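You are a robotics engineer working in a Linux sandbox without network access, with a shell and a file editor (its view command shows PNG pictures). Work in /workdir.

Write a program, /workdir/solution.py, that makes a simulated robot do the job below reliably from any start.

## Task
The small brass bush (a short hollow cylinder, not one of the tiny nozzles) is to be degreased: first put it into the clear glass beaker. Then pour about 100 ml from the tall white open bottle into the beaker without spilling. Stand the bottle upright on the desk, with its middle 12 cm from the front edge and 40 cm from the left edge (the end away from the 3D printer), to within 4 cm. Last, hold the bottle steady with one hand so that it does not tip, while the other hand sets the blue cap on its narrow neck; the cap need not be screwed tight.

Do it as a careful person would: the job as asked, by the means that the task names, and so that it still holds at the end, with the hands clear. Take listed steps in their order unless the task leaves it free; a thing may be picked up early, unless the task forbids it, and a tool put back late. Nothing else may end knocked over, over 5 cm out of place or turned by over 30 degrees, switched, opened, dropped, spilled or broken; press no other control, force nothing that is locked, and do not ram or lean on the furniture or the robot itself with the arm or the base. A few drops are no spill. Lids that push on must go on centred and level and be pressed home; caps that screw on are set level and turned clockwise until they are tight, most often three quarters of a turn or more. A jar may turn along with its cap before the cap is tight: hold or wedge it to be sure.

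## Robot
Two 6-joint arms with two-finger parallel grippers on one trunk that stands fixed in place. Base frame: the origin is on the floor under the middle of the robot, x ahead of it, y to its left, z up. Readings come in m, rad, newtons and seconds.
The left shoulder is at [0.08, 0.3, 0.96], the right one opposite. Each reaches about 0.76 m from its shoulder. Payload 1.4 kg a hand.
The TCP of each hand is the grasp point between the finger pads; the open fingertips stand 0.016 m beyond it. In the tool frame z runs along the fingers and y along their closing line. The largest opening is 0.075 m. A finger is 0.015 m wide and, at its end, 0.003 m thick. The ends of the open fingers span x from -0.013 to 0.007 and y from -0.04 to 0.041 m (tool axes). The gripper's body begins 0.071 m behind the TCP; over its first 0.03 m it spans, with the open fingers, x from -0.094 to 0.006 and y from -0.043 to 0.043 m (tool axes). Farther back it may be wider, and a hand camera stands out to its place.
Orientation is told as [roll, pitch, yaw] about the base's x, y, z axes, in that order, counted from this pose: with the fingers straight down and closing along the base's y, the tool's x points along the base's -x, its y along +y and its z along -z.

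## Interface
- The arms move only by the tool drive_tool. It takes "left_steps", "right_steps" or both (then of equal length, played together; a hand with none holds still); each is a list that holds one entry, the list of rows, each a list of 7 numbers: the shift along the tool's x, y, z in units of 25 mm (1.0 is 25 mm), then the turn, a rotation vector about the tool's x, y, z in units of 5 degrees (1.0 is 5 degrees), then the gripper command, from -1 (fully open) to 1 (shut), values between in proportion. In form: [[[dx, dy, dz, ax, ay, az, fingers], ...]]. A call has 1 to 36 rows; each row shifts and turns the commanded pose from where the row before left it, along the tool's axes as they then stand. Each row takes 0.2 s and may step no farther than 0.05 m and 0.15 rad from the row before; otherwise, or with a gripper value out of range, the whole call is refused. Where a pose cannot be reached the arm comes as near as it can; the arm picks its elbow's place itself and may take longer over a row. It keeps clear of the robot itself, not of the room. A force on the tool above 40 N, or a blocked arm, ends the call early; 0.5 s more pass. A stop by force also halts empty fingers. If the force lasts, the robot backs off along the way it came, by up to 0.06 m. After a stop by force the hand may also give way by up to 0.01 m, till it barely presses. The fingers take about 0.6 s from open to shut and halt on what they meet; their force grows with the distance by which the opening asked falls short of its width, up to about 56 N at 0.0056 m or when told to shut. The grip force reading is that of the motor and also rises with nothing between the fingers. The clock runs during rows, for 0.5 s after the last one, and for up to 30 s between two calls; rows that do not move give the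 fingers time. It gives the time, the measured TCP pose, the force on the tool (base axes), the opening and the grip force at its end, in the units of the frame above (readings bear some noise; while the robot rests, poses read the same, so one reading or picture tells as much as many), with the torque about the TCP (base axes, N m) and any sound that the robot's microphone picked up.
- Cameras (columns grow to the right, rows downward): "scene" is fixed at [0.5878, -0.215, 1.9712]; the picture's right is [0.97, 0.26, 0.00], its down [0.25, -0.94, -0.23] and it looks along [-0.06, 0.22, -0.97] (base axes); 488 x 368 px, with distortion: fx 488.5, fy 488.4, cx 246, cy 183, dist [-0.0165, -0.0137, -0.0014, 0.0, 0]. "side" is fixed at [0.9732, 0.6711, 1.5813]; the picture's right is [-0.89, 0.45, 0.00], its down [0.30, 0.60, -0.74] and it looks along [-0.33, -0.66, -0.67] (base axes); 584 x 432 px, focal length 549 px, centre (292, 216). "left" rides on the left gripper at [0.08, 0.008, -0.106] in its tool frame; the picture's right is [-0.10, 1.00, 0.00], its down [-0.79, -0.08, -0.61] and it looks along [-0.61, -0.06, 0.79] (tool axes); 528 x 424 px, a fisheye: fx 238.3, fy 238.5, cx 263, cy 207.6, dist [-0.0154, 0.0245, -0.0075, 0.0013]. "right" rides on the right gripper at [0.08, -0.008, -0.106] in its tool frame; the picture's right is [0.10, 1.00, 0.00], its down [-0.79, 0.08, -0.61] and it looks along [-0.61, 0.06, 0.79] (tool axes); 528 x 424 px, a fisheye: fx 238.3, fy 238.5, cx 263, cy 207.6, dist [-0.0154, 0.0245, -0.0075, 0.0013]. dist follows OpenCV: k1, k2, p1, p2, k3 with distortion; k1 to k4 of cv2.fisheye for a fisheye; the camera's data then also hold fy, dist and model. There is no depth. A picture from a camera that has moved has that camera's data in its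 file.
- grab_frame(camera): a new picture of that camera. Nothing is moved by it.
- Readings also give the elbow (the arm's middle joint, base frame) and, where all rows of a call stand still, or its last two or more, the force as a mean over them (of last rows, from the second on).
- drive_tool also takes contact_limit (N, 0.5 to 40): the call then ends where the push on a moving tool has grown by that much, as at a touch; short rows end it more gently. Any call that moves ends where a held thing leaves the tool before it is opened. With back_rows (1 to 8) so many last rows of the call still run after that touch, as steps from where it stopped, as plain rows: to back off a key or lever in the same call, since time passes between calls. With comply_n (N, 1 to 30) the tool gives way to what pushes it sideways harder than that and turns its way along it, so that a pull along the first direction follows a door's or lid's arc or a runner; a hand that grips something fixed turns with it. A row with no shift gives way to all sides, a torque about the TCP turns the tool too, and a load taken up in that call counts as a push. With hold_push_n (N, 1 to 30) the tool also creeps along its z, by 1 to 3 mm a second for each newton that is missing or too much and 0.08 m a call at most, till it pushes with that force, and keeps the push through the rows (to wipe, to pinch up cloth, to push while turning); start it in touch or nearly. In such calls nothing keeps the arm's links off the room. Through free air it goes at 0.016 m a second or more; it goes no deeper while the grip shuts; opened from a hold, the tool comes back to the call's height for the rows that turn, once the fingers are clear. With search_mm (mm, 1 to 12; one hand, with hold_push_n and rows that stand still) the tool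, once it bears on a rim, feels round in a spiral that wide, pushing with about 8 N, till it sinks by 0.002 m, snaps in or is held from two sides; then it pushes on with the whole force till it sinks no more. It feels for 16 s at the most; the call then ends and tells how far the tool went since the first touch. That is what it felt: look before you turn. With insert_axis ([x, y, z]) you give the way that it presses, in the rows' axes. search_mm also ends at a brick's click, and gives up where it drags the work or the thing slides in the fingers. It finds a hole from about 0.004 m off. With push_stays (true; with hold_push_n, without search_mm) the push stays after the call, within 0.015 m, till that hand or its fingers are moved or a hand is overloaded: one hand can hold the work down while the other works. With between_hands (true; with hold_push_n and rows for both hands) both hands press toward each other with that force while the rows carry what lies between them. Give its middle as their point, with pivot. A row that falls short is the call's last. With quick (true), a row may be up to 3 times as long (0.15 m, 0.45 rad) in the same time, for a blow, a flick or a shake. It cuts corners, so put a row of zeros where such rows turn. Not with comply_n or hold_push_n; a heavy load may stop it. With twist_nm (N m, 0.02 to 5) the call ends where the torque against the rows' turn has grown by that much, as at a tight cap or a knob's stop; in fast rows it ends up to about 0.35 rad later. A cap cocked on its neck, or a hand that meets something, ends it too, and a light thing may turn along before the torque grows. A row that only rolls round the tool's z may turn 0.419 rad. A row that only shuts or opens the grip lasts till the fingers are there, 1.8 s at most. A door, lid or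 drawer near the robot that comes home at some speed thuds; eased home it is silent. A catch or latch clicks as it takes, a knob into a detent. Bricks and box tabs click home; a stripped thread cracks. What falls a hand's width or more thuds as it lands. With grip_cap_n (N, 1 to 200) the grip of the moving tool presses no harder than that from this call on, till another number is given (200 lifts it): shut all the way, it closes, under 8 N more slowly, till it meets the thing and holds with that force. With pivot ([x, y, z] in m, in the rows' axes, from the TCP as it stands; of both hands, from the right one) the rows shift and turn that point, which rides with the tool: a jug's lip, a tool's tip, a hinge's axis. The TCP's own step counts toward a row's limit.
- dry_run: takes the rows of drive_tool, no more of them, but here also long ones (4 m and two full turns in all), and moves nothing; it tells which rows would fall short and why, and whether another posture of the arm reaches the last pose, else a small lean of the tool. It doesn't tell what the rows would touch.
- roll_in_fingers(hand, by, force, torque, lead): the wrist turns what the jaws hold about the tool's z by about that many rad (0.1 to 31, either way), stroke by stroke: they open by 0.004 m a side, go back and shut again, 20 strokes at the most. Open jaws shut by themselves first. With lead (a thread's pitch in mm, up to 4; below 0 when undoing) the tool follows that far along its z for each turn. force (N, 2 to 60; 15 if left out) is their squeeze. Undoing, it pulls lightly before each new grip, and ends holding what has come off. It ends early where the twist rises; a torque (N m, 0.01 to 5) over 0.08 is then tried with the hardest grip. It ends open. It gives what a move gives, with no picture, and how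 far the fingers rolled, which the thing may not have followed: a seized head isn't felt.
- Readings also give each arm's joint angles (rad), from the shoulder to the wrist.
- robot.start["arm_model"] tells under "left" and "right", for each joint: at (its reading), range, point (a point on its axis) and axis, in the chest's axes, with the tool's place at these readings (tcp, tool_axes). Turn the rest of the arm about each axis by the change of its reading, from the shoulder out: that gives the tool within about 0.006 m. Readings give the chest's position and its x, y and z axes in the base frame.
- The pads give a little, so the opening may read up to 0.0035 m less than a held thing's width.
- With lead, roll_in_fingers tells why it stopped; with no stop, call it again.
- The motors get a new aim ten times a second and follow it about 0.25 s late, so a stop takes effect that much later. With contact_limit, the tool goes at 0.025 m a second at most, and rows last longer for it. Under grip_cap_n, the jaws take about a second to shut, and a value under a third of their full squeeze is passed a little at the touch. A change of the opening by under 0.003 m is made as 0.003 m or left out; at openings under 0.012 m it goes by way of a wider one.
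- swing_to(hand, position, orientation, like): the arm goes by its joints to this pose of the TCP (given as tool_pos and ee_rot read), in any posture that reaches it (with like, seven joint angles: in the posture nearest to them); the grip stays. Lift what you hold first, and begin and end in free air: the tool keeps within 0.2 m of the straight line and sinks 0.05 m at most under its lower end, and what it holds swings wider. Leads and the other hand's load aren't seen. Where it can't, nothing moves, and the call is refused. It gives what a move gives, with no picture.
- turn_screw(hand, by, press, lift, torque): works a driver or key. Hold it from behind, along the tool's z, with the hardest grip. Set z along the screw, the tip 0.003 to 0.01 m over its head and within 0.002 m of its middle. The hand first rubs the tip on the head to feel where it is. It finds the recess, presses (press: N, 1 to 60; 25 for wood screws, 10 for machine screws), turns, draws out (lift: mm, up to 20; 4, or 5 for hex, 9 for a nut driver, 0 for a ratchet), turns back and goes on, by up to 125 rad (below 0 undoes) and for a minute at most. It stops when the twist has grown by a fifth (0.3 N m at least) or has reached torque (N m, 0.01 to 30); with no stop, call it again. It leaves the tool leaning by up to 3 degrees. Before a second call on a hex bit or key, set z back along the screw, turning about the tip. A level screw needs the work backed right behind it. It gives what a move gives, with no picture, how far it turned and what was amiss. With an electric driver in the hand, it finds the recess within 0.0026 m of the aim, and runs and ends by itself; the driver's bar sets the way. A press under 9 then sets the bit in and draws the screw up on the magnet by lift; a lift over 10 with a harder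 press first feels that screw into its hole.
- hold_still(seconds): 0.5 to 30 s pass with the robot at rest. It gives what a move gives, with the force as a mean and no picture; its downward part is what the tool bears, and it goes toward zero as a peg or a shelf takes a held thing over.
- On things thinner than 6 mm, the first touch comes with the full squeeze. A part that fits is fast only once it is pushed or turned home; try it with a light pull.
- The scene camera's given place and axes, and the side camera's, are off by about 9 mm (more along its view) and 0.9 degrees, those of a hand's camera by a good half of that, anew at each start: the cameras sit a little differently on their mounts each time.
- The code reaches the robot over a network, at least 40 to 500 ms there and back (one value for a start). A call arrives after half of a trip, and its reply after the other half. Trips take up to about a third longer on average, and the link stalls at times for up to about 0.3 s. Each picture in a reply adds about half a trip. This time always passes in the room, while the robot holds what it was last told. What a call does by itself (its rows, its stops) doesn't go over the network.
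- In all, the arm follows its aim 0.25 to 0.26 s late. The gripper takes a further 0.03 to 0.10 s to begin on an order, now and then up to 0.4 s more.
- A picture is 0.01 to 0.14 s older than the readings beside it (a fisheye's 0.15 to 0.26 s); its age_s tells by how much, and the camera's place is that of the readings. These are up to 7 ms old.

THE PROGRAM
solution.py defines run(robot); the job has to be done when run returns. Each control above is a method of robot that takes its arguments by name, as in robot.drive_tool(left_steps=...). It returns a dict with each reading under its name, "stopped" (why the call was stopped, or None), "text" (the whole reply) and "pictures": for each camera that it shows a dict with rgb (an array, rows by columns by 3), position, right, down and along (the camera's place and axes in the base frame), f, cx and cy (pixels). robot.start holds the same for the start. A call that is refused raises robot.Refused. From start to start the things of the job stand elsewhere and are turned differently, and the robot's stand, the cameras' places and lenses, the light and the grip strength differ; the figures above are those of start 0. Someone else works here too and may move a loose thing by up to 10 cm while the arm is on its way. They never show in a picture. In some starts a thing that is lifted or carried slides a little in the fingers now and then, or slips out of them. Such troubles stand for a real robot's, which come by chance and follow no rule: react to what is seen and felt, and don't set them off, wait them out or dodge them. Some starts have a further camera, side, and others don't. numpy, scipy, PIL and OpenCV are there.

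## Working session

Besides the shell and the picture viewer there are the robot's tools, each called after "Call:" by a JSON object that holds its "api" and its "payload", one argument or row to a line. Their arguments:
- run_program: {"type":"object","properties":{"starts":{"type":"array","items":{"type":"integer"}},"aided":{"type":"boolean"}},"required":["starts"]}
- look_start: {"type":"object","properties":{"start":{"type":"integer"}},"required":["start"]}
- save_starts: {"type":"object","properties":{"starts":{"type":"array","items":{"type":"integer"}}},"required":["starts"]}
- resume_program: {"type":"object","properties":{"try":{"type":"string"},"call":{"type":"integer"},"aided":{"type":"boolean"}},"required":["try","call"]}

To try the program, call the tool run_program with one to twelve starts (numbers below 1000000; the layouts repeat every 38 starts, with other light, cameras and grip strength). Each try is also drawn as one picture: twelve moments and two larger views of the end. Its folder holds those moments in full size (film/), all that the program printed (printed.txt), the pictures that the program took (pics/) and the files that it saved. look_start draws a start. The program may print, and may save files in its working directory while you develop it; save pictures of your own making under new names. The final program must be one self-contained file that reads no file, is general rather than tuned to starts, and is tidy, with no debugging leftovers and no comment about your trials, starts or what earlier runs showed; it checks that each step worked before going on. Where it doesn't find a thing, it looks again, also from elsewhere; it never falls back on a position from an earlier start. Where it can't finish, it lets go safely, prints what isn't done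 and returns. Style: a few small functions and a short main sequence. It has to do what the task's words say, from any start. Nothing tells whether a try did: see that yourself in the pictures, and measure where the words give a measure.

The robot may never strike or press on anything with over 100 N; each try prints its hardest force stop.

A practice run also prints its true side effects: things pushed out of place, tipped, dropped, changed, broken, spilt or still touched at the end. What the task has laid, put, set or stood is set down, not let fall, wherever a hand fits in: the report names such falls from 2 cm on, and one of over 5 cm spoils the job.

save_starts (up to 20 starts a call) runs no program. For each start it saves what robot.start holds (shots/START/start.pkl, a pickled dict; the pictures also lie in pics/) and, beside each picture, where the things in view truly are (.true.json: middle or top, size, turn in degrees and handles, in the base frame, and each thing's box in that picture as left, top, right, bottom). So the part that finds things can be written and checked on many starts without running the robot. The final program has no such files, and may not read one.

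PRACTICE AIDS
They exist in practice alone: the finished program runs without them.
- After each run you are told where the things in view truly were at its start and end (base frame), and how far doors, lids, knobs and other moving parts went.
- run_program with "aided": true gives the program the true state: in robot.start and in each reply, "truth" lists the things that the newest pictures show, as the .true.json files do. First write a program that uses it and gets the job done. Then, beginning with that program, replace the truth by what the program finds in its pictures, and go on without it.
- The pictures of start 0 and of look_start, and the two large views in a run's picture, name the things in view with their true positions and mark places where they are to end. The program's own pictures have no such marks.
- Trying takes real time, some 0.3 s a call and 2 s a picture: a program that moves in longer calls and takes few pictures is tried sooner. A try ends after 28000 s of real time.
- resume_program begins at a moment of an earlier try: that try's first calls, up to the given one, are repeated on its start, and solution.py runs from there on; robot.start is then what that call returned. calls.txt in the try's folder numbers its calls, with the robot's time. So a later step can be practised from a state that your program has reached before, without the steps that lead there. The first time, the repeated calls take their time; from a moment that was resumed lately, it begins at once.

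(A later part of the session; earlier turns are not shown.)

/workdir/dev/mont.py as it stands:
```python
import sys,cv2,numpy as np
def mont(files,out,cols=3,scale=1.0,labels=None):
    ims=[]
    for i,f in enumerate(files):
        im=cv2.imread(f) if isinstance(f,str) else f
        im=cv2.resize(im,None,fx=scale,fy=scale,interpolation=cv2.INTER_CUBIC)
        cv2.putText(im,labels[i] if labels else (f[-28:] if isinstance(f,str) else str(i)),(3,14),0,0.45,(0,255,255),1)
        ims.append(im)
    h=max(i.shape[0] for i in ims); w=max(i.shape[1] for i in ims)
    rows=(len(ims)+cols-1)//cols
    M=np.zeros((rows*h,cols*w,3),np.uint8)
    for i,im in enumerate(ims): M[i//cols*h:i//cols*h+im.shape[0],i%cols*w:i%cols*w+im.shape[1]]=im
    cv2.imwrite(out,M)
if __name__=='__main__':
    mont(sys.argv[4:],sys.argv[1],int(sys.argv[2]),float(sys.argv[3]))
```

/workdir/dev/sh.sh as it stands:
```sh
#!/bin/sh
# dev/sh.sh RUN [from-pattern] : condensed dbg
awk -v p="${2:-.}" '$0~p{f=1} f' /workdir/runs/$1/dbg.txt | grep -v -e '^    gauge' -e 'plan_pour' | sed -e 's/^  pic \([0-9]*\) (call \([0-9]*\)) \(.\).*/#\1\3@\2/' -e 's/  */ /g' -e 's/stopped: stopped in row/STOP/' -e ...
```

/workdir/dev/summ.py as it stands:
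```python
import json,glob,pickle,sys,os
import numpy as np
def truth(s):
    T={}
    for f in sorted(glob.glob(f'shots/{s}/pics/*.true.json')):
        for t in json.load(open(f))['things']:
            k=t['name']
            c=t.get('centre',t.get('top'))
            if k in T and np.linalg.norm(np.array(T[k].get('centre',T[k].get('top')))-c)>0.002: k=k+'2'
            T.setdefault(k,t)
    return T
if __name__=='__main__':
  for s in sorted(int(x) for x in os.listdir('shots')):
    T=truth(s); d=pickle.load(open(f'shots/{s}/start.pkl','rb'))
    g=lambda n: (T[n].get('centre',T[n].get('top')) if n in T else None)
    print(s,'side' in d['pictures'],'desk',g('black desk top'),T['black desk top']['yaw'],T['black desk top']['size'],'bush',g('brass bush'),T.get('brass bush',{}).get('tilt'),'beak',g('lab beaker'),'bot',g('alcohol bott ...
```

```bash
cd /workdir && cat dev/src/30_scene.py dev/src/40_steps.py
```

```text
# ---------------------------------------------------------------- the desk

WORK_AREA = np.array([[0.15, -0.36], [0.9, 0.36]])
DESK_MIDDLE = np.array([0.17, -0.3, 0.0])           # from the desk's front left corner


def on_desk(point):
    return np.array([point[0], point[1], DESK_HEIGHT])


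def edge_contrast(views, axis, level, span, outward):
    """How clearly the dark desk ends along each of the lines at which coordinate axis has a level."""
    points = np.zeros((len(level), 40, 3)) + DESK_HEIGHT * Z
    points[..., axis], points[..., 1 - axis] = level[:, None], np.linspace(*span, 40)
    total, seen = 0, 0
    for view in views:
        inner, outer = (view.project(points + side * outward * np.eye(3)[axis]) for side in (-0.006, 0.006))
        above = (level - place(view.camera)[axis]) * outward > 0
        weight = sample(view.free, inner) * sample(view.free, outer) * above[:, None]
        shade = view.logs.mean(-1)
        total = total + (weight * np.clip(sample(shade, outer) - sample(shade, inner), -0.5, 0.5)).sum(-1)
        seen = seen + weight.sum(-1)
    return 2 * total / (seen + 20)


def find_corner(views):
    """The desk's front left corner."""
    fronts = np.arange(0.05, 0.6, 0.002)
    depthwise = (edge_contrast(views, 0, fronts, (-0.15, 0.2), -1)
                 + edge_contrast(views, 0, fronts + DESK_DEPTH, (-0.05, 0.2), 1))
    front = fronts[depthwise.argmax()]
    lefts = np.arange(0.1, 0.55, 0.002)
    sideways = edge_contrast(views, 1, lefts, (front + 0.05, front + DESK_DEPTH - 0.05), 1)
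    if min(depthwise.max(), sideways.max()) < 0.3:
        return None
    return np.array([front, lefts[(sideways > 0.2).argmax()] + 0.006, DESK_HEIGHT])


class Scene:
    """Where the things stand, and the views that tell so."""

    def __init__(self, arms):
        self.arms, self.views, self.sightings = arms, [], []
        self.spots, self.corner = {}, None
        self.loose = [BOTTLE, CAP, BUSH, BEAKER]        # the things that are either on the desk or in a hand

    def refit(self, scales=(1,)):
        calibrate(self.arms, self.views, self.sightings, scales)

    def sight(self, view, thing, spot, slack=0.004):
        """Enters the thing's outline in this view as evidence, if it shows well at that spot."""
        pose, (seen,), share = measure([view], thing, shift(spot), slack)
        if share > 0.4:
            self.sightings.append((view, spot, seen))
        return place(pose) if share > 0.4 else None

    def first_fit(self):
        """Calibrates from scratch by the two things that a single picture shows for sure."""
        self.sightings = []
        self.refit((8, 4, 2, 1))
        for thing in (CAP, BOTTLE):
            finds = []
            for view in self.views:
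                foot, score = search([view], thing, *WORK_AREA, width=3.5)
                pose, (seen,), share = measure([view], thing, shift(foot), 0.02, spans=(8, 5, 3, 2))
                if score > 0.5 and share > 0.5:
                    finds.append((view, place(pose), seen))
            if finds:
                spot = on_desk(np.median([foot for _, foot, _ in finds], axis=0))
                self.sightings += [(view, spot, seen) for view, foot, seen in finds if norm(foot - spot) < 0.07]
        self.refit((4, 2, 1))

    def study(self):
        """Finds the desk and the things in all views so far. Tells whether none is missing."""
        self.first_fit()
        self.corner = find_corner(self.views)
        if self.corner is None:
            return False
        self.spots, self.sightings = {}, []
        for thing in self.loose:
            spot, score = search(self.views, thing, *self.desk_area(), taken=self.taken(thing))
            DBG(thing.name, round(score, 2), end=' ')
            if score > 0.35:
                self.spots[thing] = spot
                for view in self.views:
                    self.sight(view, thing, spot)
        self.refit()
        return len(self.spots) == len(self.loose)

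    def desk_area(self):
        return self.corner[:2] + [0, -0.66], self.corner[:2] + [DESK_DEPTH, 0]

    def taken(self, but):
        """Where the other things leave no room for this one. The bush has room in the beaker."""
        return [(spot, thing.radius) for thing, spot in self.spots.items()
                if thing is not but and {but, thing} != {BUSH, BEAKER}]

    def space(self, arm, skip=(), more=(), other=None):
        """What the arm must keep clear of. other may give the other arm's joints and hand as they will be."""
        if self.corner is None:
            blocks = [box((0.15, -1, 0), (1, 1, 0.9))]
        else:
            blocks = [*FURNISHINGS + np.r_[self.corner, np.zeros(4)]]
        for thing, spot in self.spots.items():
            if thing not in skip:
                blocks += [post(*spot[:2], radius, height, spot[2]) for radius, height in thing.profile[1::2]]
        partner = self.partner(arm)
        return Space(arm, [TRUNK, *blocks, *more], arm_balls(partner, *other or (partner.joints, partner.hand)))

    def partner(self, arm):
        return self.arms[1 - self.arms.index(arm)]

    def holder(self, thing):
        return next((arm for arm in self.arms if arm.load is thing), None)

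    def free_arms(self):
        return [arm for arm in self.arms if arm.load is None]

    def travel(self, arm, pose, speed=1.0):
        """Takes the hand to the pose by a clear way."""
        for _ in range(3):
            route = self.space(arm).route(pose, arm.hand)
            if route is None:
                break
            if all(arm.follow(joints, speed) for joints in route if abs(joints - arm.joints).max() > 0.03):
                return arm.settle(pose, 0.004, 3)
        raise Setback(f'the {arm.name} arm finds no clear way')

    def park(self, arm):
        arm.rise()
        self.travel(arm, posture(arm, *PARKED))

    def find(self, view, thing, foot, lead=None):
        """The thing's foot near the given one, and its trace; or None.

        With lead, a place farther off is taken instead if its match is better by that much.
        """
        if thing is BEAKER and BOTTLE in self.spots:
            view = view.without(self.spots[BOTTLE] + thing_points(BOTTLE))
        eye = on_desk(place(view.camera))
        width = np.clip(0.9 / norm(foot - place(view.camera)), 2, 6)
        near, score = search([view], thing, foot[:2] - 0.012, foot[:2] + 0.012, width)
        if lead and score + lead < 1 and sample(view.free, view.project(foot + thing_points(thing))).mean() > 0.3:
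            other, rival = search([view], thing, foot[:2] - 0.13, foot[:2] + 0.13, width, [*self.taken(thing), (eye, 0.04)])
            if rival > score + 0.1: DBG('    find', thing.name, round(score, 2), round(rival, 2), (other - foot).round(3))
            if rival > max(score + lead, 0.55):
                near, score = other, rival
        pose, (seen,), share = measure([view], thing, shift(near), 0.005, spans=(8, 5, 3, 2))
        self.last = round(score, 2), round(share, 2); DBG(end='')
        if score > (0.35 if norm(place(pose) - foot) < 0.015 else 0.55) and share > 0.42:
            return place(pose), seen
        return None

    def watch(self, arm, target):
        """Takes a picture and learns from it. Makes sure that the target is where it was."""
        view, expected = arm.look(), self.spots[target].copy()
        for thing, spot in list(self.spots.items()):
            found = self.find(view, thing, spot, 0.2 if thing is target else 0.45)
            if thing is target: DBG('    watch', thing.name, *self.last, found and (1e3 * (found[0] - spot)).round(1))
            if found:
                if norm(found[0] - spot) > 0.02:
                    DBG('  MOVED', thing.name, (found[0] - spot).round(3))
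                    self.spots[thing] = on_desk(found[0])
                self.sightings.append((view, self.spots[thing], found[1]))
            elif thing is target:
                del self.spots[thing]
        self.views.append(view)
        self.refit()
        if target not in self.spots or norm(self.spots[target] - expected) > 0.015:
            raise Setback(f'the {target.name} is not where it was')

    def glance(self, arm, thing, foot):
        """The foot of a thing close by, as seen from where the hand is now; None if it is not there."""
        found = self.find(arm.look(), thing, foot)
        DBG('    glance', thing.name, *self.last, found and (1e3 * (found[0] - foot)).round(1), 'elbow', np.degrees(arm.joints[2]).round())
        if found and norm(found[0] - foot) < 0.012:
            return found[0]
        return None

    def seek(self, thing):
        """Looks all over the desk for a thing that is not where it was."""
        for lookouts in LOOKOUTS:
            for arm in self.arms:
                if arm.load is BOTTLE:
                    continue
                if arm.load is None:
                    arm.open()
                views = []
                for lookout in lookouts:
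                    with suppress(Setback):
                        self.travel(arm, posture(arm, *lookout))
                        views.append(arm.look())
                self.park(arm)
                spot, score = search(views, thing, *self.desk_area(), taken=self.taken(thing)) if views else (None, 0)
                DBG('  seek', thing.name, arm.name, score, spot)
                if score > 0.5:
                    self.spots[thing] = spot
                    return
        raise Trouble(f'the {thing.name} is not found')


# ---------------------------------------------------------------- survey

# Poses of the left hand, mirrored for the right one: x, y, z, and yaw and tilt in degrees.
PARKED = (0.27, 0.33, 1.03, 0, 12)
LOOKOUTS = (((0.28, 0.17, 1.0, -18, 10), (0.42, 0.02, 1.0, -12, 20), (0.52, 0.12, 1.0, -62, 30)),
            ((0.4, 0.2, 1.0, -35, 20), (0.54, 0.1, 0.99, -5, 38), (0.42, -0.03, 0.98, -35, 30)))


def posture(arm, x, y, z, yaw, tilt):
    return shift([x, y * arm.side, z]) @ pointing(radians(yaw) * arm.side, radians(tilt))


def sight_fingertips(scene, arm):
    """Holds the fingers up against the wall, open and shut, to learn how the camera sits."""
    for across in (0.08, 0.02, 0.14):
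        arm.follow(arm.joints_for(posture(arm, 0.48, across * arm.side, 0.99, -5, 50)))
        for width in (0, FULL_OPENING):
            arm.open(width)
            view = arm.look()
            arm.tips += fingertips(view)
        scene.views.append(view)
        if len(arm.tips) >= 3:
            break


def survey(scene):
    """Looks over the desk with both hands, from more places if need be, until all things are found."""
    for arm in scene.arms:
        arm.glide(posture(arm, *PARKED), speed=1.0)
    for lookouts in LOOKOUTS:
        for arm in scene.arms:
            for lookout in lookouts:
                arm.follow(arm.joints_for(posture(arm, *lookout)))
                scene.views.append(arm.look())
            if not arm.tips:
                sight_fingertips(scene, arm)
            arm.follow(arm.joints_for(posture(arm, *PARKED)))
        if scene.study():
            return
    raise Trouble('not all things are found')


# ---------------------------------------------------------------- picking up

PAD = np.array([-0.003, 0.0, 0.009])       # where the fingertips bear on a small thing


def pinches(arm, thing, spot, opening, tilts, rolls):
    """What speaks against each way to just above a fingertip grasp of a small thing; and the ways, from its foot."""
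    yaw, tilt, roll, back, short = grid(radians(np.arange(-80, 81, 10)), radians(tilts), radians(rolls),
                                        (0, 0.03, 0.055), (0, 0.004))
    edge = shift(FINGERTIP[0] * X)
    grasps = (turn(Z, yaw + arm.azimuth(spot)) @ shift(np.outer(short, -X)) @ pointing(0, tilt) @ shift(-PAD)
              @ edge @ turn(Z, roll) @ inv(edge))
    shut, wide = (carry(grasps, FINGERTIP + np.outer([half, -half - 0.003], Y))[..., 2].min(-1)
                  for half in (thing.radius - 0.0015, opening / 2 + 0.0015))
    floor = np.minimum(wide, place(grasps @ arm.mount)[:, 2] - CAMERA_RADIUS)
    overlap = thing.height - 2 * thing.radius * np.tan(np.arcsin(abs(grasps[:, 2, 1]))) - (shut - floor)
    away = 0.055 * Z + back[:, None] * unit(arm.base - spot)
    ways = shift(away[:, None] * [[1], [0.35], [0]] + (0.003 - floor)[:, None, None] * Z) @ grasps[:, None]
    faults = (np.exp(-overlap / 0.003) + 0.5 * roll ** 2 + 100 * short + 0.01 * (abs(yaw) + abs(tilt - 0.5)) + 0.2 * back
              + 0.5 * risk(arm.room(shift(spot) @ ways[:, 1])))
    keep = faults < 2
    return faults[keep], ways[keep]


def close_in(scene, arm, thing, way):
    """Takes the hand along a way that is given from the thing's foot, by sight. Gives that foot."""
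    scene.travel(arm, shift(scene.spots[thing]) @ way[0])
    scene.watch(arm, thing)
    foot = scene.spots[thing]
    arm.settle(shift(foot) @ way[0])
    for pose in way[1:]:
        foot = scene.glance(arm, thing, foot)
        if foot is None or not arm.glide(shift(foot) @ pose, 0.015):
            arm.glide(shift(scene.spots[thing]) @ way[0])
            raise Setback(f'the {thing.name} is not reached')
        arm.settle(shift(foot) @ pose, 0.0015, 4)
        DBG('  at', (1e3 * (place(arm.pose) - place(shift(foot) @ pose))).round(1))
    return foot


def pick_up(scene, thing, plan, force):
    """Grasps and lifts the thing as plan(scene) says, unless it is held already. Gives the arm that holds it."""
    if scene.holder(thing):
        return scene.holder(thing)
    arm, opening, way = plan(scene)
    arm.open(opening)
    foot = close_in(scene, arm, thing, way)
    if thing is not BOTTLE:
        arm.land()
    DBG('  landed', (1e3 * (place(arm.pose) - place(shift(foot) @ way[-1]))).round(1))
    arm.squeeze(force)
    arm.load, arm.hold = thing, inv(arm.pose) @ shift(foot)
    DBG('  grasped', arm.opening)
    with suppress(Setback):
        if arm.holds:
            arm.glide(shift(0.04 * Z) @ arm.pose if thing is BOTTLE else shift(foot) @ way[0])
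            del scene.spots[thing]
            return arm
    arm.open(opening)
    arm.glide(shift(foot) @ way[0])
    raise Setback(f'the {thing.name} does not stay in the fingers')


# ---------------------------------------------------------------- the bush

def plan_bush(scene):
    """The arm, the opening and the way to grasp the bush. A rolled hand reaches farther."""
    spot, options = scene.spots[BUSH], []
    for arm in scene.free_arms():
        later = min(plan_drop(scene, arm)[0], 3)
        for opening, tilts, rolls in ((0.04, (0, 15, 30, 40, 45, 48, 50, 52, 54, 56, 58), (0,)),
                                      (0.03, np.arange(52, 72, 2), (-40, -30, -20, 20, 30, 40))):
            faults, ways = pinches(arm, BUSH, spot, opening, tilts, rolls)
            faults += risk(scene.space(arm, [BUSH]).margins(shift(spot) @ ways, Hand(opening)))
            options.append(best_of(faults + later, ways) + (arm, opening))
            if (faults < 0.2).any():
                break
    fault, way, arm, opening = choose(options, 'the bush is out of reach')
    DBG('  plan_bush', round(fault, 2), arm.name, opening, 'yaw,tilt,roll', np.degrees(Rotation.from_matrix(way[-1][:3, :3]).as_euler('ZYZ') * [1, -1, 1] + [0, np.pi, 0]).round(), 'z', place(way[-1])[2].round(4), 'elbow', np.degrees(arm.joints_for(shift(spot) @ way)[:, 2]).round())
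    return arm, opening, way


def plan_drop(scene, arm):
    """What speaks against the way that takes the fingertips deepest into the beaker; and that way, from its foot."""
    spot = scene.spots[BEAKER]
    yaw, tilt, ahead = grid(radians(np.arange(-60, 61, 15)), radians(np.arange(0, 95, 5)), np.arange(-0.016, 0.017, 0.004))
    steep = np.minimum(tilt, radians(40))           # from a flat hand the beaker would be seen before the light wall
    poses, lookouts = (turn(Z, yaw + arm.azimuth(spot)) @ shift(np.outer(ahead - 0.36 * (np.sin(tilt) - np.sin(t)), X))
                       @ pointing(0, t) @ shift(-PAD) for t in (tilt, steep))
    points = carry(poses, hand_points(0.022, 0.003))
    depth = np.where(norm(points[..., :2], axis=-1) > BEAKER.radius - 0.006, points[..., 2], 1).min(-1)
    ways = np.stack([shift(Z * (BEAKER.height + 0.035)) @ lookouts, shift(np.outer(BEAKER.height - depth, Z)) @ poses], 1)
    faults = risk(scene.space(arm, [BEAKER]).margins(shift(spot) @ ways, Hand(0.022))) - 20 * depth + 0.01 * abs(yaw)
    i = faults.argmin(); DBG('  plan_drop', faults[i].round(2), np.degrees([yaw[i], tilt[i]]), ahead[i].round(3), 'depth', depth[i].round(3))
    return best_of(faults, ways)


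def bush_inside(view, foot):
    """Whether a patch of brass shows on the floor of the beaker."""
    x, y = grid(*[np.linspace(-1, 1, 60) * BEAKER.radius] * 2)
    pixels = view.project(foot + np.c_[x, y, np.full(len(x), 0.012)][np.hypot(x, y) < BEAKER.radius - 0.004])
    shade = sample(view.logs, pixels) @ BUSH.tint
    brass = (shade > np.median(shade) + BUSH.contrast / 2) * sample(view.free, pixels)
    DBG('  bush_inside', brass.mean().round(3))
    return brass.mean() > 0.02


def drop_bush(scene):
    if BUSH in scene.spots and norm(scene.spots[BUSH] - scene.spots[BEAKER]) < BEAKER.radius:
        del scene.spots[BUSH]
    else:
        arm = pick_up(scene, BUSH, plan_bush, 20)
        fault, way = plan_drop(scene, arm)
        if fault == np.inf:
            set_down(scene, arm, scene.corner + DESK_MIDDLE, 0.12)
            raise Setback('the beaker is out of reach of the hand that holds the bush')
        foot = close_in(scene, arm, BEAKER, way)
        arm.open(0.022)
        arm.glide(shift(foot) @ way[0], 0.015)
        if not bush_inside(arm.look(), foot):
            raise Setback('the bush is not seen in the beaker')
    scene.loose.remove(BUSH)
```

```bash
cd /workdir && cat dev/src/50_bottle.py dev/src/60_cap.py dev/src/70_main.py
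```

```text
# ---------------------------------------------------------------- pouring

GOAL = np.array([0.12, -0.40, 0.0])         # from the desk's front left corner
NECK = BOTTLE.profile[-1][0]
POUR_ANGLES = radians([30, 45, 60, 75, 90, 105])
BEAKER_BORE, BEAKER_FLOOR = 0.0335, 0.004
WANTED_ML = 100
STEEPEST = 108              # degrees of tipping at which the bottle has run empty


def side_grasps(scene, arm, tilt, height, depth):
    """What speaks against each way to a grasp round the bottle's body; and the ways, from its foot."""
    spot, yaw = scene.spots[BOTTLE], radians(np.arange(-90, 91, 10))
    stops = shift([(-0.09, 0, 0.025), (-0.055, 0, 0.003), (depth, 0, 0)])
    ways = shift(height * Z) @ turn(Z, yaw + arm.azimuth(spot))[:, None] @ stops @ pointing(0, radians(tilt))
    space = scene.space(arm, [BOTTLE], [post(*spot[:2], NECK - 0.005, BOTTLE.height, DESK_HEIGHT)])
    return risk(space.margins(shift(spot) @ ways, Hand())) + 0.01 * abs(yaw), ways


def tipped(mouth, spin, angle):
    """The bottle's pose when it is tipped by angle along the x of a pose over the beaker's rim."""
    back = np.interp(angle, radians([0, 45, 75]), (0.075, 0.016, 0.012))
    above = np.interp(angle, radians([0, 45, 60, 80]), (0.09, 0.066, 0.052, 0.034))
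    lip = shift(np.stack([-back, 0 * back, above], -1))
    return mouth @ lip @ turn(Y, angle) @ shift([-NECK, 0, -BOTTLE.height]) @ turn(Z, spin)


def plan_pour(scene, arm, hold):
    """What speaks against the best way to pour; its mouth, from the beaker's foot, and its spin."""
    spot = scene.spots[BEAKER]
    heading, twist, lift, short = grid(radians(np.arange(-120, 121, 10)), radians(np.arange(-90, 91, 10)),
                                       (0, 0.012), (0, 0.011, 0.02))
    offset = np.outer(BEAKER.height + lift, Z) + np.outer(short, unit((arm.base - spot) * [1, 1, 0]))
    mouth, spin = shift(offset) @ turn(Z, heading + arm.azimuth(spot)), twist - np.arctan2(*inv(hold)[1::-1, 2])
    ways = shift(spot) @ tipped(mouth[:, None], spin[:, None], POUR_ANGLES) @ inv(hold)
    stream = post(*spot[:2], 0.012, BEAKER.height + 0.03, DESK_HEIGHT)
    faults = risk(scene.space(arm, [BOTTLE], [stream]).margins(ways, Hand(2 * BOTTLE.radius)))
    usable = faults < np.inf
    faults[usable] += risk(scene.space(arm, [BOTTLE, BEAKER]).margins(ways[usable], Hand(2 * BOTTLE.radius, BOTTLE, hold)))
    off_centre = norm(carry(tipped(mouth, spin, np.pi / 2), np.array([[0, 0, BOTTLE.height]]))[:, 0, :2], axis=-1)
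    faults += risk(BEAKER_BORE - 0.007 - off_centre) + 3 * lift + 10 * short + 0.1 * (heading * arm.side > 0)
    best = faults.argmin()
    DBG('  plan_pour', faults[best].round(2), np.degrees([heading[best], twist[best]]).round(), lift[best], short[best])
    return faults[best], mouth[best], spin[best]


def plan_stand(scene, arm, hand, aim, leeway, skip=()):
    """What speaks against the best way to stand a load near the aim, and that way: above, down, away."""
    spin, x, y = grid(radians(np.arange(0, 360, 10)), *[np.linspace(-leeway, leeway, 3 + int(leeway / 0.03))] * 2)
    down = shift(aim + np.outer(x, X) + np.outer(y, Y)) @ turn(Z, spin) @ inv(hand.hold)
    away = 0.02 * Z - 0.085 * unit(down[:, :3, 2] * [1, 1, 0]) if hand.load is BOTTLE else np.tile(0.05 * Z, (len(down), 1))
    ways = np.stack([shift(0.04 * Z) @ down, down, shift(away) @ down], 1)
    space = scene.space(arm, skip)
    faults = (risk(space.margins(ways[:, :2], Hand(FULL_OPENING, hand.load, hand.hold))) + risk(space.margins(ways[:, 2:], Hand()))
              + 0.06 * np.hypot(x, y) / leeway + 0.01 * abs(arm.joints_for(down)[:, 4]))
    return best_of(faults, ways)


def plan_bottle(scene, pouring=True):
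    """The arm, the opening and the way to a grasp of the bottle that also serves for pouring and for standing it."""
    spot, options = scene.spots[BOTTLE], []
    for rank, arm in enumerate(sorted(scene.free_arms(), key=lambda arm: norm(spot - arm.base))):
        for tilt, height in ((75, 0.085), (65, 0.085), (85, 0.1), (55, 0.085)):
            fault, way = best_of(*side_grasps(scene, arm, tilt, height, 0.004))
            if fault < 1 and not any(option[0] < 0.2 for option in options):
                hand = Hand(FULL_OPENING, BOTTLE, inv(way[-1]))
                fault += plan_stand(scene, arm, hand, scene.corner + GOAL, 0.012, [BOTTLE, CAP])[0] + 0.1 * rank
                options.append((fault + (plan_pour(scene, arm, hand.hold)[0] if pouring else 0), arm, FULL_OPENING, way))
                DBG('  plan_bottle', arm.name, tilt, options[-1][0].round(2))
    return choose(options, 'the bottle cannot be handled where things stand')[1:]


def plan_watch(scene, arm, bottles):
    """What speaks against the best pose from which to see the beaker's inside and the bottle at its poses; and that pose."""
    spot, pourer = scene.spots[BEAKER], scene.partner(arm)
    around, away, height, yaw, tilt = grid(radians(np.arange(0, 360, 15)), (0.17, 0.21, 0.25, 0.3, 0.36), (0.13, 0.17, 0.21),
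                                           radians([-45, -30, 30, 45]), radians([10, 25, 40, 55]))
    eyes = spot + place(turn(Z, around) @ shift(np.outer(away, -X))) + np.outer(height, Z)
    poses = shift(eyes) @ pointing(around + yaw, tilt) @ shift(-place(arm.mount))
    keep = arm.room(poses) > 0.008
    poses, eyes, around, away, height = (a[keep] for a in (poses, eyes, around, away, height))
    view = [view for view in scene.views if view.arm is arm and view.opening > 0.07][-1]
    shown = [sample(view.free, view.pixels(carry(inv(poses @ arm.mount), points))).mean(-1)
             for points in (spot + thing_points(BEAKER) * [1.2, 1.2, 0.7], carry(bottles[3], thing_points(BOTTLE)))]
    pouring = pourer.joints_for(bottles @ inv(pourer.hold))
    hidden = scene.space(arm, other=(pouring, pourer.hand)).sight_gaps(eyes, spot + 0.02 * Z) < 0.026
    space = scene.space(arm, other=(np.r_[np.linspace(pourer.joints, pouring[0], 8), pouring], pourer.hand))
    across = np.cos(around - np.arctan2(*bottles[3, 1::-1, 2]))
    faults = 5 * (1 - shown[0]) + 1 - shown[1] + hidden + away + abs(height / away - 0.7) / 5 + 0.5 * (across - 0.1) ** 2
    best = np.argsort(faults)[:600]
    faults = faults[best] + 3 * risk(space.margins(poses[best, None], Hand()) - 0.005)
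    i = best[faults.argmin()]; DBG('  plan_watch', faults.min().round(2), 'around', np.degrees(around[i]).round(), away[i], height[i], 'shown', shown[0][i].round(2), shown[1][i].round(2), hidden[i], across[i].round(2))
    return best_of(faults, poses[best])


class Gauge:
    """Reads the beaker's filling from how high its far wall has changed, for a camera that stays put."""

    def __init__(self, view, foot):
        self.heights = np.arange(BEAKER_FLOOR - 0.015, 0.075, 0.00025)
        far = np.arctan2(*(foot - place(view.camera))[1::-1]) + radians(np.linspace(-60, 60, 49))
        ring = place(turn(Z, far) @ shift(BEAKER_BORE * X))
        self.wall = view.project(foot + ring + self.heights[:, None, None] * Z)
        self.surround = view.project(foot + thing_points(BEAKER) * np.linspace(1.5, 3, 8)[:, None, None] * [1, 1, 0.2])
        self.empty = view.logs

    def changes(self, view):
        change = cv2.GaussianBlur(view.logs - self.empty, (0, 0), 0.8)
        exposure = np.median(sample(change, self.surround), axis=(0, 1))
        return norm(sample(change, self.wall) - exposure, axis=-1)

    def read(self, view):
        """Millilitres in the beaker."""
        wet = np.clip(np.quantile(self.changes(view), 0.3, axis=1) / 0.11 - 1, -1, 1)
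        level = self.heights[np.cumsum(wet).argmax()] - BEAKER_FLOOR
        return max(level, 0) * np.pi * BEAKER_BORE ** 2 * 1e6


def check_hold(arm):
    """Measures how the load sits in the hand, since it may have slid."""
    view, expected = arm.look(), arm.pose @ arm.hold
    if arm.load is CAP:         # its top mirrors the dark hand
        view = view.without(carry(expected, thing_points(CAP)[1::2]), 4)
    pose, _, share = measure([view], arm.load, expected, 0.003, 0.05, spans=(12, 8, 5, 3, 2))
    DBG('    hold', (1e3 * place(inv(arm.pose) @ pose - arm.hold)).round(1), np.degrees(rotation_vector(inv(arm.pose) @ pose @ inv(arm.hold))).round(1), round(share, 2))
    if share > (0.2 if arm.load is CAP else 0.3):
        arm.hold = inv(arm.pose) @ pose


def fill(arm, watcher, gauge, tool):
    """Tips the bottle little by little until the beaker holds the wanted amount, and tips it back as it was."""
    angle, poured = 55, 0.0
    for _ in range(3):
        rate, then = 0.0, arm.time
        while poured + 0.9 * rate < WANTED_ML - 1 and angle < STEEPEST:
            angle += np.clip((WANTED_ML + 8 - poured - 2 * rate) / 24, 0, 1.5) if poured > 3 else 2.5
            arm.follow(arm.joints_for(tool(angle)), 0.5)
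            before, poured = poured, gauge.read(watcher.look(0))
            rate, then = max(poured - before, 0) / (arm.time - then), arm.time
            if angle > 76: DBG('  pour %.1f true %.1f ml %.1f rate %.1f t %.1f' % (angle, np.degrees(np.arccos((arm.pose @ arm.hold)[2, 2])), poured, rate, then), (1e3 * place(arm.pose @ arm.hold @ shift([0, 0, .155]) - tool(angle) @ arm.hold @ shift([0, 0, .155]))).round(1))
        arm.reach(tool([angle - 6, angle - 12]), 1.0)
        poured = gauge.read(watcher.look(5))
        DBG('  poured', poured)
        if poured > 0.9 * WANTED_ML or angle >= STEEPEST:
            break
        angle -= 2
    arm.reach(tool(np.linspace(angle - 12, 55, 4)), 0.6)
    return poured


def pour(scene):
    arm = pick_up(scene, BOTTLE, plan_bottle, 40)
    watcher = scene.partner(arm)
    watcher.open()
    check_hold(arm)
    _, mouth, spin = choose([plan_pour(scene, arm, arm.hold)], 'the bottle cannot be brought over the beaker')
    bottles = shift(scene.spots[BEAKER]) @ tipped(mouth, spin, POUR_ANGLES)
    lookout = plan_watch(scene, watcher, bottles)
    if lookout[0] > 0.85:
        hold_aside(scene, arm)
        lookout = plan_watch(scene, watcher, bottles)
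    scene.travel(watcher, choose([lookout], 'there is no place to watch the beaker from')[1])
    scene.watch(watcher, BEAKER)
    foot = scene.spots[BEAKER]

    def tool(angle):
        return shift(foot) @ tipped(mouth, spin, radians(angle)) @ inv(arm.hold)

    scene.travel(arm, tool(30), 0.6)
    arm.reach(tool(np.arange(35, 56, 5)), 0.5)
    check_hold(arm)
    arm.settle(tool(55), 0.003, 3)
    view = watcher.look()
    found = scene.find(view, BEAKER, foot, 0.2)
    DBG('  beaker', *scene.last, found and (1e3 * (found[0] - foot)).round(1))
    poured = fill(arm, watcher, Gauge(view, found[0]), tool) if found and norm(found[0] - foot) < 0.012 else None
    arm.reach(tool(np.arange(48, -1, -8)), 0.6)
    arm.reach(shift(0.02 * Z) @ tool(0), 0.6)
    if poured is None:
        del scene.spots[BEAKER]
        raise Setback('the beaker is not under the bottle')
    print(f'Poured about {poured:.0f} ml.')
    if abs(poured - WANTED_ML) > 0.35 * WANTED_ML:
        raise Trouble('the beaker does not hold the wanted amount')


# ---------------------------------------------------------------- setting down

def hold_aside(scene, arm):
    """Takes the upright bottle out of the other arm's way."""
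    spin, x, y, z = grid(radians(np.arange(0, 360, 15)), (0.32, 0.38, 0.44, 0.5), (0.2, 0.26, 0.32, 0.38), (0.04, 0.08, 0.12))
    poses = shift(np.c_[x, y * arm.side, z + DESK_HEIGHT]) @ turn(Z, spin) @ inv(arm.hold)
    faults = (risk(scene.space(arm).margins(poses[:, None], arm.hand) - 0.005) + 0.2 * z - 0.5 * y
              + 0.05 * abs(arm.joints_for(poses)[:, 4]))
    i = faults.argmin(); DBG('  aside', faults[i].round(2), x[i], y[i], z[i], np.degrees(arm.joints_for(poses[i])).round())
    scene.travel(arm, choose([best_of(faults, poses)], 'there is no room for the bottle')[1], 0.6)


def withdraw(scene):
    """Takes the hands out of the way, the higher one first. Shut fingers without a load open."""
    for arm in sorted(scene.arms, key=lambda arm: (arm.load is BOTTLE, -place(arm.pose)[2])):
        if arm.load is None and arm.grip == 1:
            arm.open(arm.opening + 0.03)
        with suppress(Trouble):
            if arm.load is BOTTLE:
                hold_aside(scene, arm)
            else:
                scene.park(arm)


def set_down(scene, arm, aim, leeway):
    """Stands the load on the desk near the aim and lets go of it."""
    thing = arm.load
    _, (above, down, away) = choose([plan_stand(scene, arm, arm.hand, aim, leeway)], f'the {thing.name} cannot be set down')
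    scene.travel(arm, above, 0.6)
    upright = shift(on_desk(place(down @ arm.hold))) @ turn(Z, rotation_vector(down @ arm.hold)[2])
    check_hold(arm)
    down = upright @ inv(arm.hold)
    arm.glide(shift(0.01 * Z) @ down, 0.015)
    arm.settle(shift(0.005 * Z) @ down, 0.002, 3)
    DBG('  above', (1e3 * place(arm.pose - down)).round(1))
    arm.land()
    DBG('  down', (1e3 * place(arm.pose - down)).round(1))
    scene.spots[thing] = on_desk(place(arm.pose @ arm.hold))
    arm.open(arm.opening + 0.02)
    DBG('  opened', (1e3 * place(arm.pose - down)).round(1))
    arm.glide(away, 0.02)


def stand_bottle(scene):
    """Stands the bottle at its goal. The cap is taken up first, as it may lie in the way."""
    pick_up(scene, CAP, plan_cap, 22)
    withdraw(scene)
    arm = pick_up(scene, BOTTLE, lambda scene: plan_bottle(scene, pouring=False), 40)
    corner = find_corner(scene.views)
    DBG('  corner', scene.corner.round(3), corner)
    if corner is not None and norm(corner - scene.corner) < 0.03:
        scene.corner = corner
    set_down(scene, arm, scene.corner + GOAL, 0.012)


# ---------------------------------------------------------------- the cap

SEAT_DEPTH = 0.009          # how far the cap sinks over the neck


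def on_neck(gap):
    return shift(np.multiply.outer(BOTTLE.height + np.asarray(gap), Z))


def plan_cap(scene):
    """The arm, the opening and the way to a grasp of the cap with which the hand also reaches the bottle's neck."""
    spot, goal, options = scene.spots[CAP], scene.corner + GOAL, []
    for arm in scene.free_arms():
        faults, ways = pinches(arm, CAP, spot, 0.055, (0, 15, 25, 35, 42, 48, 52, 55), (0,))
        heading = np.arctan2(-ways[:, -1, 0, 1], ways[:, -1, 1, 1])
        at_neck = shift(goal) @ on_neck(0.02) @ turn(Z, arm.azimuth(goal) - heading) @ ways[:, -1]
        faults += risk(scene.space(arm, [CAP]).margins(shift(spot) @ ways, Hand(0.055))) + risk(arm.room(at_neck) - 0.004)
        options.append(best_of(faults, ways) + (arm,))
    fault, way, arm = choose(options, 'the cap is out of reach')
    DBG('  plan_cap', round(fault, 2), arm.name, 'tilt', np.degrees(np.arccos(-way[-1][2, 2])).round())
    return arm, 0.055, way


def plan_seat(scene, arm, other=None):
    """What speaks against the best way to bring the cap onto the neck with the neck in sight, and the cap's spin in it."""
    spot, spins = scene.spots[BOTTLE], turn(Z, radians(np.arange(0, 360, 6)))
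    ways = shift(spot) @ on_neck([0.025, -SEAT_DEPTH]) @ spins[:, None] @ inv(arm.hold)
    space = scene.space(arm, [BOTTLE], other=other)
    sight = space.sight_gaps(place(ways[:, 1] @ arm.mount), spot + 0.135 * Z)
    faults = (risk(space.margins(ways, Hand(0.05, CAP, arm.hold))) + np.exp(-sight.clip(0) / 0.012)
              + 0.02 * abs(arm.joints_for(ways[:, 0])[:, 4]))
    return best_of(faults, spins)


def plan_steady(scene, arm):
    """The way to a grasp of the standing bottle that leaves the other hand room at the neck."""
    options = []
    for tilt, height in ((75, 0.078), (80, 0.087), (85, 0.096), (90, 0.104)):
        for fault, way in zip(*side_grasps(scene, arm, tilt, height, -0.005)):
            if fault < 0.6:
                holding = arm.joints_for(shift(scene.spots[BOTTLE]) @ way[-1]), Hand(2 * BOTTLE.radius)
                options.append((fault + plan_seat(scene, scene.partner(arm), holding)[0], way))
    fault, way = choose(options, 'the two hands have no room at the bottle')
    DBG('  plan_steady', round(fault, 2), np.degrees([np.arctan2(way[-1][1, 2], way[-1][0, 2]), np.arccos(-way[-1][2, 2])]).round())
    return way


def sight_neck(arm, bottle):
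    """The bottle's pose, as the hand that brings the cap sees it."""
    view = arm.look().without(carry(arm.pose @ arm.hold, thing_points(CAP)), 2)
    pose, _, share = measure([view], BOTTLE, bottle, (0.004, 0.004, 0.003), 0.005, spans=(10, 6, 3, 2))
    DBG('  neck', (1e3 * place(pose - bottle)).round(1), round(share, 2), 'cap off', (1e3 * (place(arm.pose @ arm.hold) - place(pose @ on_neck(0)))).round(1), 'elbow', np.degrees(arm.joints[2]).round())
    return pose


def seat_cap(arm, foot, spin):
    """Lays the cap on the neck a little short and slides it on until it sinks. Tells whether it did."""
    bottle = shift(foot)
    forward = unit(place(bottle - arm.pose @ arm.mount) * [1, 1, 0])
    DBG('  forward', forward.round(2))

    def tool(gap):
        return shift(place(bottle @ on_neck(gap)) - 0.002 * forward) @ spin @ inv(arm.hold)

    def sunk():
        gap = place(arm.pose @ arm.hold - bottle @ on_neck(0))
        DBG('  gap', (1e3 * gap).round(1))
        return gap[2] < -SEAT_DEPTH / 2

    arm.glide(tool(0.03))
    check_hold(arm)
    for gap in (0.015, 0.007):
        bottle = sight_neck(arm, bottle)
        arm.settle(tool(gap), 0.001, 4)
    bottle = sight_neck(arm, bottle)
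    for gap in (0.001, -0.008):
        arm.follow(arm.joints_for(tool(gap)), 0.1)
        sunk(); arm.look(); DBG(end='')
    for _ in range(4):
        if sunk():
            break
        arm.nudge(0.003 * forward - 0.001 * Z)
        arm.look(); DBG(end='')
    arm.nudge(-0.004 * Z)
    bottle = sight_neck(arm, bottle)
    return sunk()


def cap_on_bottle(view, foot):
    """Whether the cap shows on the bottle's neck."""
    pose, _, share = measure([view], CAP, shift(foot) @ on_neck(-SEAT_DEPTH), 0.004, 0.02, spans=(12, 8, 5, 3, 2))
    DBG('  cap_on_bottle', (1e3 * place(pose - shift(foot) @ on_neck(-SEAT_DEPTH))).round(1), round(share, 2))
    return share > 0.3


def set_cap(scene):
    if norm(scene.spots.get(BOTTLE, np.zeros(3)) - scene.corner - GOAL) > 0.028:
        stand_bottle(scene)
    arm = pick_up(scene, CAP, plan_cap, 22)
    withdraw(scene)
    holder = scene.partner(arm)
    way = plan_steady(scene, holder)
    holder.open()
    foot = close_in(scene, holder, BOTTLE, way)
    holder.squeeze(25)
    if holder.opening < 1.6 * BOTTLE.radius:
        raise Setback('the bottle is not held')
    _, spin = choose([plan_seat(scene, arm)], 'the two hands have no room at the bottle')
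    scene.travel(arm, shift(scene.spots[BOTTLE]) @ on_neck(0.03) @ spin @ inv(arm.hold))
    if not any(seat_cap(arm, scene.spots[BOTTLE], spin) for _ in range(3)):
        raise Setback('the cap does not sink over the neck')
    arm.open(0.05)
    arm.glide(shift(0.035 * Z) @ arm.pose)
    on_bottle = cap_on_bottle(arm.look(), scene.spots[BOTTLE])
    scene.park(arm)
    holder.open()
    holder.glide(shift(foot) @ way[0], 0.02)
    if not on_bottle:
        raise Setback('the cap is not seen on the bottle')
    scene.loose.remove(CAP)


# ---------------------------------------------------------------- the job

STEPS = ((drop_bush, 'put the bush into the beaker'), (pour, 'pour 100 ml into the beaker'),
         (stand_bottle, 'stand the bottle at its place'), (set_cap, 'set the cap on the bottle'))


def attempt(scene, step, tries=8):
    """Does a step; after a setback it clears the hands away, finds what is lost and begins the step anew."""
    for tries_left in reversed(range(tries)):
        try:
            withdraw(scene)
            for thing in scene.loose:
                if thing not in scene.spots and not scene.holder(thing):
                    scene.seek(thing)
            return step(scene)
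        except Setback as setback:
            print(f'Setback: {setback}.'); DBG('SETBACK', setback)
            if not tries_left:
                raise


def let_go(scene):
    """Sets down whatever is still held and clears the hands away."""
    withdraw(scene)
    for arm in scene.arms:
        if arm.load is not None:
            with suppress(Trouble):
                set_down(scene, arm, scene.corner + DESK_MIDDLE, 0.12)
            withdraw(scene)


def run(robot):
    scene = Scene([Arm(robot, 'left'), Arm(robot, 'right')])
    remaining = list(STEPS)
    try:
        survey(scene)
        DBG(scene.corner, [len(a.tips) for a in scene.arms])
        while remaining:
            attempt(scene, remaining[0][0])
            remaining.pop(0)
        print('The job is done.')
    except (Trouble, robot.Refused) as trouble:
        print(f'Stopped: {trouble}. Not done: ' + '; '.join(words for _, words in remaining) + '.'); DBG('TROUBLE', trouble)
    let_go(scene)
```

```bash
cd /workdir && cat dev/lg.py | head -60; cat dev/off.py; ls runs | tail -12; sh dev/sh.sh 017_start68 | head -50
```

```text
# python3 dev/lg.py RUN calls a b  |  pics i,j,k [zoom]
from off import *
def load(run):
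    log=pickle.load(open(f'runs/{run}/log.pkl','rb')); R=type('R',(),{'start':log[0][2]}); arms={h:Arm(R,h) for h in('left','right')}
    return log,arms
def views(run,idx=None):
    log,arms=load(run); out=[]; last=log[0][2]; i=0
    for n,k,r in log:
        if n=='grab_frame':
            h=k['camera']
            if h in arms and (idx is None or i in idx):
                import copy; a=copy.copy(arms[h]); st=r['state']; a.errors=st['errors'][h=='right']; a.note(last)
                v=View(a,r['pictures'][h],last[h+'_grip_width']); v.state=st; v.i=i; v.last=last
                o=copy.copy(arms['left' if h=='right' else 'right']); o.errors=st['errors'][h!='right']; o.note(last); v.other=o; out.append(v)
            i+=1
        elif 'left_tool_pos' in r: last=r
    return out
if __name__=='__main__':
    run=sys.argv[1]
    if sys.argv[2]=='calls':
        log,arms=load(run); E=None
        for i,(n,k,r) in enumerate(log):
            if 'state' in r: E=r['state']['errors']
            if int(sys.argv[3])<=i<=int(sys.argv[4]) and n=='drive_tool':
                h='left' if 'left_steps' in k else 'right'; a=arms[h]; a.note(r); a.errors=E[h=='right']; rows=np.array(k[h+'_steps'][0])
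                print(i,h[0],'t%.1f'%r['time'],'n%d'%len(rows),'d',rows[:,:3].sum(0)*25,'p',place(a.pose)*1e3,'q',np.degrees(a.joints).round().astype(int),'f',np.array(r[h+'_ft_force']).round().astype(int),'w%.1f'%(a.opening*1e3),'STOP' if r['stopped'] else '')
    else:
        idx=[int(x) for x in sys.argv[3].split(',')]; z=float(sys.argv[4]) if len(sys.argv)>4 else 1; ims=[]
        for v in views(run,idx):
            by={t.name:t for t in NAMES}; it=[(by[n],shift(p)) for n,p in v.state['spots'].items()]
            im=cv2.resize(draw(v,it,mask=False),None,fx=z/2,fy=z/2,interpolation=cv2.INTER_AREA); cv2.putText(im,str(v.i),(4,16),0,.6,(0,255,255),2); ims.append(im)
        c=min(len(ims),int(1600//ims[0].shape[1])); ims+=[0*ims[0]]*(-len(ims)%c)
        cv2.imwrite('v/a.png',np.vstack([np.hstack(ims[i:i+c]) for i in range(0,len(ims),c)]))
# offline helpers: load program parts and logs
import sys,pickle,glob,os,time
os.chdir('/workdir'); sys.path.insert(0,'dev')
_src=''.join(open(f).read() for f in sorted(glob.glob('dev/src/*.py')))
open('v/_all.py','w').write(_src); exec(compile(_src,'v/_all.py','exec'))
DBG=lambda *a,**k:None
from mont import mont
from summ import truth
np.set_printoptions(formatter={'float':lambda x:'%5.1f'%x},linewidth=220)
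NAMES={BUSH:'brass bush',BEAKER:'lab beaker',BOTTLE:'alcohol bottle',CAP:'alcohol bottle cap'}
def tfoot(s,th): return np.r_[truth(s%38)[NAMES[th]]['centre'][:2],.75]
def gam(im,g=0.7): return (255*(np.clip(im,0,255)/255.)**g).astype(np.uint8)[...,::-1].copy()
class FakeArm:
    def __init__(s,name,st):
        s.name=name; s.base=np.array([.06,.3 if name=='left' else -.3,.96]); s.errors=np.zeros(18); s.tips=[]
        T=shift(st[name+'_tool_pos'])@turn(Rotation.from_euler('xyz',st[name+'_ee_rot']).as_rotvec())@turn(Y,np.pi)
        s.mount=inv(T)@camera_pose(st['pictures'][name])
def loadviews(run):
    log=pickle.load(open(glob.glob(f'runs/{run}/log.pkl')[0],'rb')); st=log[0][2]
    arms={h:FakeArm(h,st) for h in('left','right')}; V=[]; last=st
    for n,k,r in log:
        if n=='grab_frame': h=k['camera']; V.append(View(arms[h],r['pictures'][h],last[h+'_grip_width']))
        elif 'left_tool_pos' in r: last=r
    return list(arms.values()),V
def draw(v,items=(),mask=True,z=2):
    im=cv2.resize(gam(v.rgb),None,fx=z,fy=z,interpolation=cv2.INTER_CUBIC)
    if mask:
        c,_=cv2.findContours(np.uint8(v.free>.5),cv2.RETR_LIST,cv2.CHAIN_APPROX_SIMPLE); cv2.polylines(im,[x*z for x in c],True,(255,0,255))
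    for th,pose in items:
        for u in silhouette(v,th,pose,8)[1]: cv2.circle(im,np.round((u+.5)*z-.5).astype(int).tolist(),0,(0,0,255))
    return im[::-1,::-1].copy()
def manh(v):
    n,mid,sig=v.lines; R=v.camera[:3,:3]; n=n@R.T; mid=mid@R.T; best=np.zeros(3)
    for step,k in((0.025,6),(0.008,3),(0.002,3)):
        G=best+step*np.stack(grid(*[np.arange(-k,k+1)]*3),-1); Rs=turn(G)[:,:3,:3]
        e=(np.abs(np.einsum('kij,nj->kni',Rs,n))/np.sqrt(1.05-np.einsum('kij,nj->kni',Rs,mid)**2)).min(2)
        sc=(np.exp(-0.5*e**2/(sig**2+(step/2)**2))/sig).sum(1); best=G[sc.argmax()]
    return best
017_start47
017_start48
017_start51
017_start54
017_start63
017_start68
017_start73
mock_start1
mock_start13
mock_start16
mock_start3
mock_start30
#0l@5 #1l@8 #2l@11 #3l@15 #4l@18 #5r@22 #6r@25 #7r@28 #8r@32 #9r@35 bottle 0.89 cap 0.87 brass bush 0.94 beaker 0.73 [0.394 0.35 0.75] [3, 3]
 plan_drop 0.26 [0 85] -0.016 depth -0.008
 plan_drop inf [-60 0] -0.016 depth -0.005
 plan_bush 1.12 left 0.03 yaw,tilt,roll [-15 60 30] z 0.0233 elbow [67 48 29]
#10l@45  watch brass bush 1.0 0.66 [-3.9 -2.6 1.5]
#11l@52  glance brass bush 1.0 0.7 [-1 1.1 1.3] elbow 68.0
 at [0.2 -0.7 1]
#12l@58  glance brass bush 1.0 0.73 [4.7 0.9 -2.5] elbow 51.0
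 at [0.8 0.4 -0.5]
 land [0.3 -0.1 -0.1] elbow 25.0
 land [1.9 -0.6 -0.2] elbow 24.0
 landed [3 -0.3 -0.8]
 grasped 0.0149
 plan_drop 0.24 [0 85] -0.016 depth -0.008
#13l@69  watch beaker 0.85 0.59 [-0.3 -2 2.6]
#14l@74  glance beaker 0.87 0.61 [-3.5 1.1 4.2] elbow 37.0
 at [-0.3 0.1 -0.7]
 TRUE MOVE cap [-15 -2 0] [0.578 0.028 0.758] 0
#15l@104  bush_inside 0.0
SETBACK the bush is not seen in the beaker
#16l@111 #17l@115 #18l@119  seek brass bush left 0.933019406865343 [0.606 0.0615 0.75]
 plan_drop 0.27 [0 85] -0.016 depth -0.008
 plan_drop inf [-60 0] -0.016 depth -0.005
 plan_bush 0.55 left 0.04 yaw,tilt,roll [-84 56 0] z 0.0253 elbow [56 48 41]
#19l@126  watch brass bush 1.0 0.33 None
SETBACK the brass bush is not where it was
#20l@133 #21l@137 #22l@141  seek brass bush left 0.9335050753093969 [0.6075 0.0615 0.75]
 plan_drop 0.29 [0 85] -0.016 depth -0.008
 plan_drop inf [-60 0] -0.016 depth -0.005
 plan_bush 0.59 left 0.04 yaw,tilt,roll [-84 56 0] z 0.0253 elbow [67 53 40]
#23l@148  watch brass bush 1.0 0.45 [-0.2 3.3 -0.5]
#24l@155  glance brass bush 1.0 0.46 [1.6 1.1 -0.8] elbow 67.0
 at [-2.3 0.1 -5.7]
#25l@165  glance brass bush 1.0 0.56 [4.3 -19.9 -1.4] elbow 52.0
SETBACK the brass bush is not reached
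 plan_drop 0.33 [0 85] -0.016 depth -0.008
 plan_drop inf [-60 0] -0.016 depth -0.005
 plan_bush 0.55 left 0.04 yaw,tilt,roll [-83 54 0] z 0.0207 elbow [66 52 38]
#26l@174  watch brass bush 1.0 0.4 None
SETBACK the brass bush is not where it was
#27l@182 #28l@186 #29l@191  seek brass bush left 0.91959861522179 [0.6075 0.0615 0.75]
 plan_drop 0.36 [0 85] -0.016 depth -0.008
 plan_drop inf [-60 0] -0.016 depth -0.005
 plan_bush 0.68 left 0.04 yaw,tilt,roll [-84 56 0] z 0.0253 elbow [66 52 39]
#30l@198  watch brass bush 1.0 0.4 None
SETBACK the brass bush is not where it was
#31l@206 #32l@210 #33l@214  seek brass bush left 0.9210640988944262 [0.6075 0.063 0.75]
 plan_drop 0.38 [0 85] -0.016 depth -0.008
 plan_drop inf [-60 0] -0.016 depth -0.005
 plan_bush 0.66 left 0.04 yaw,tilt,roll [-83 56 0] z 0.0253 elbow [67 52 39]
```

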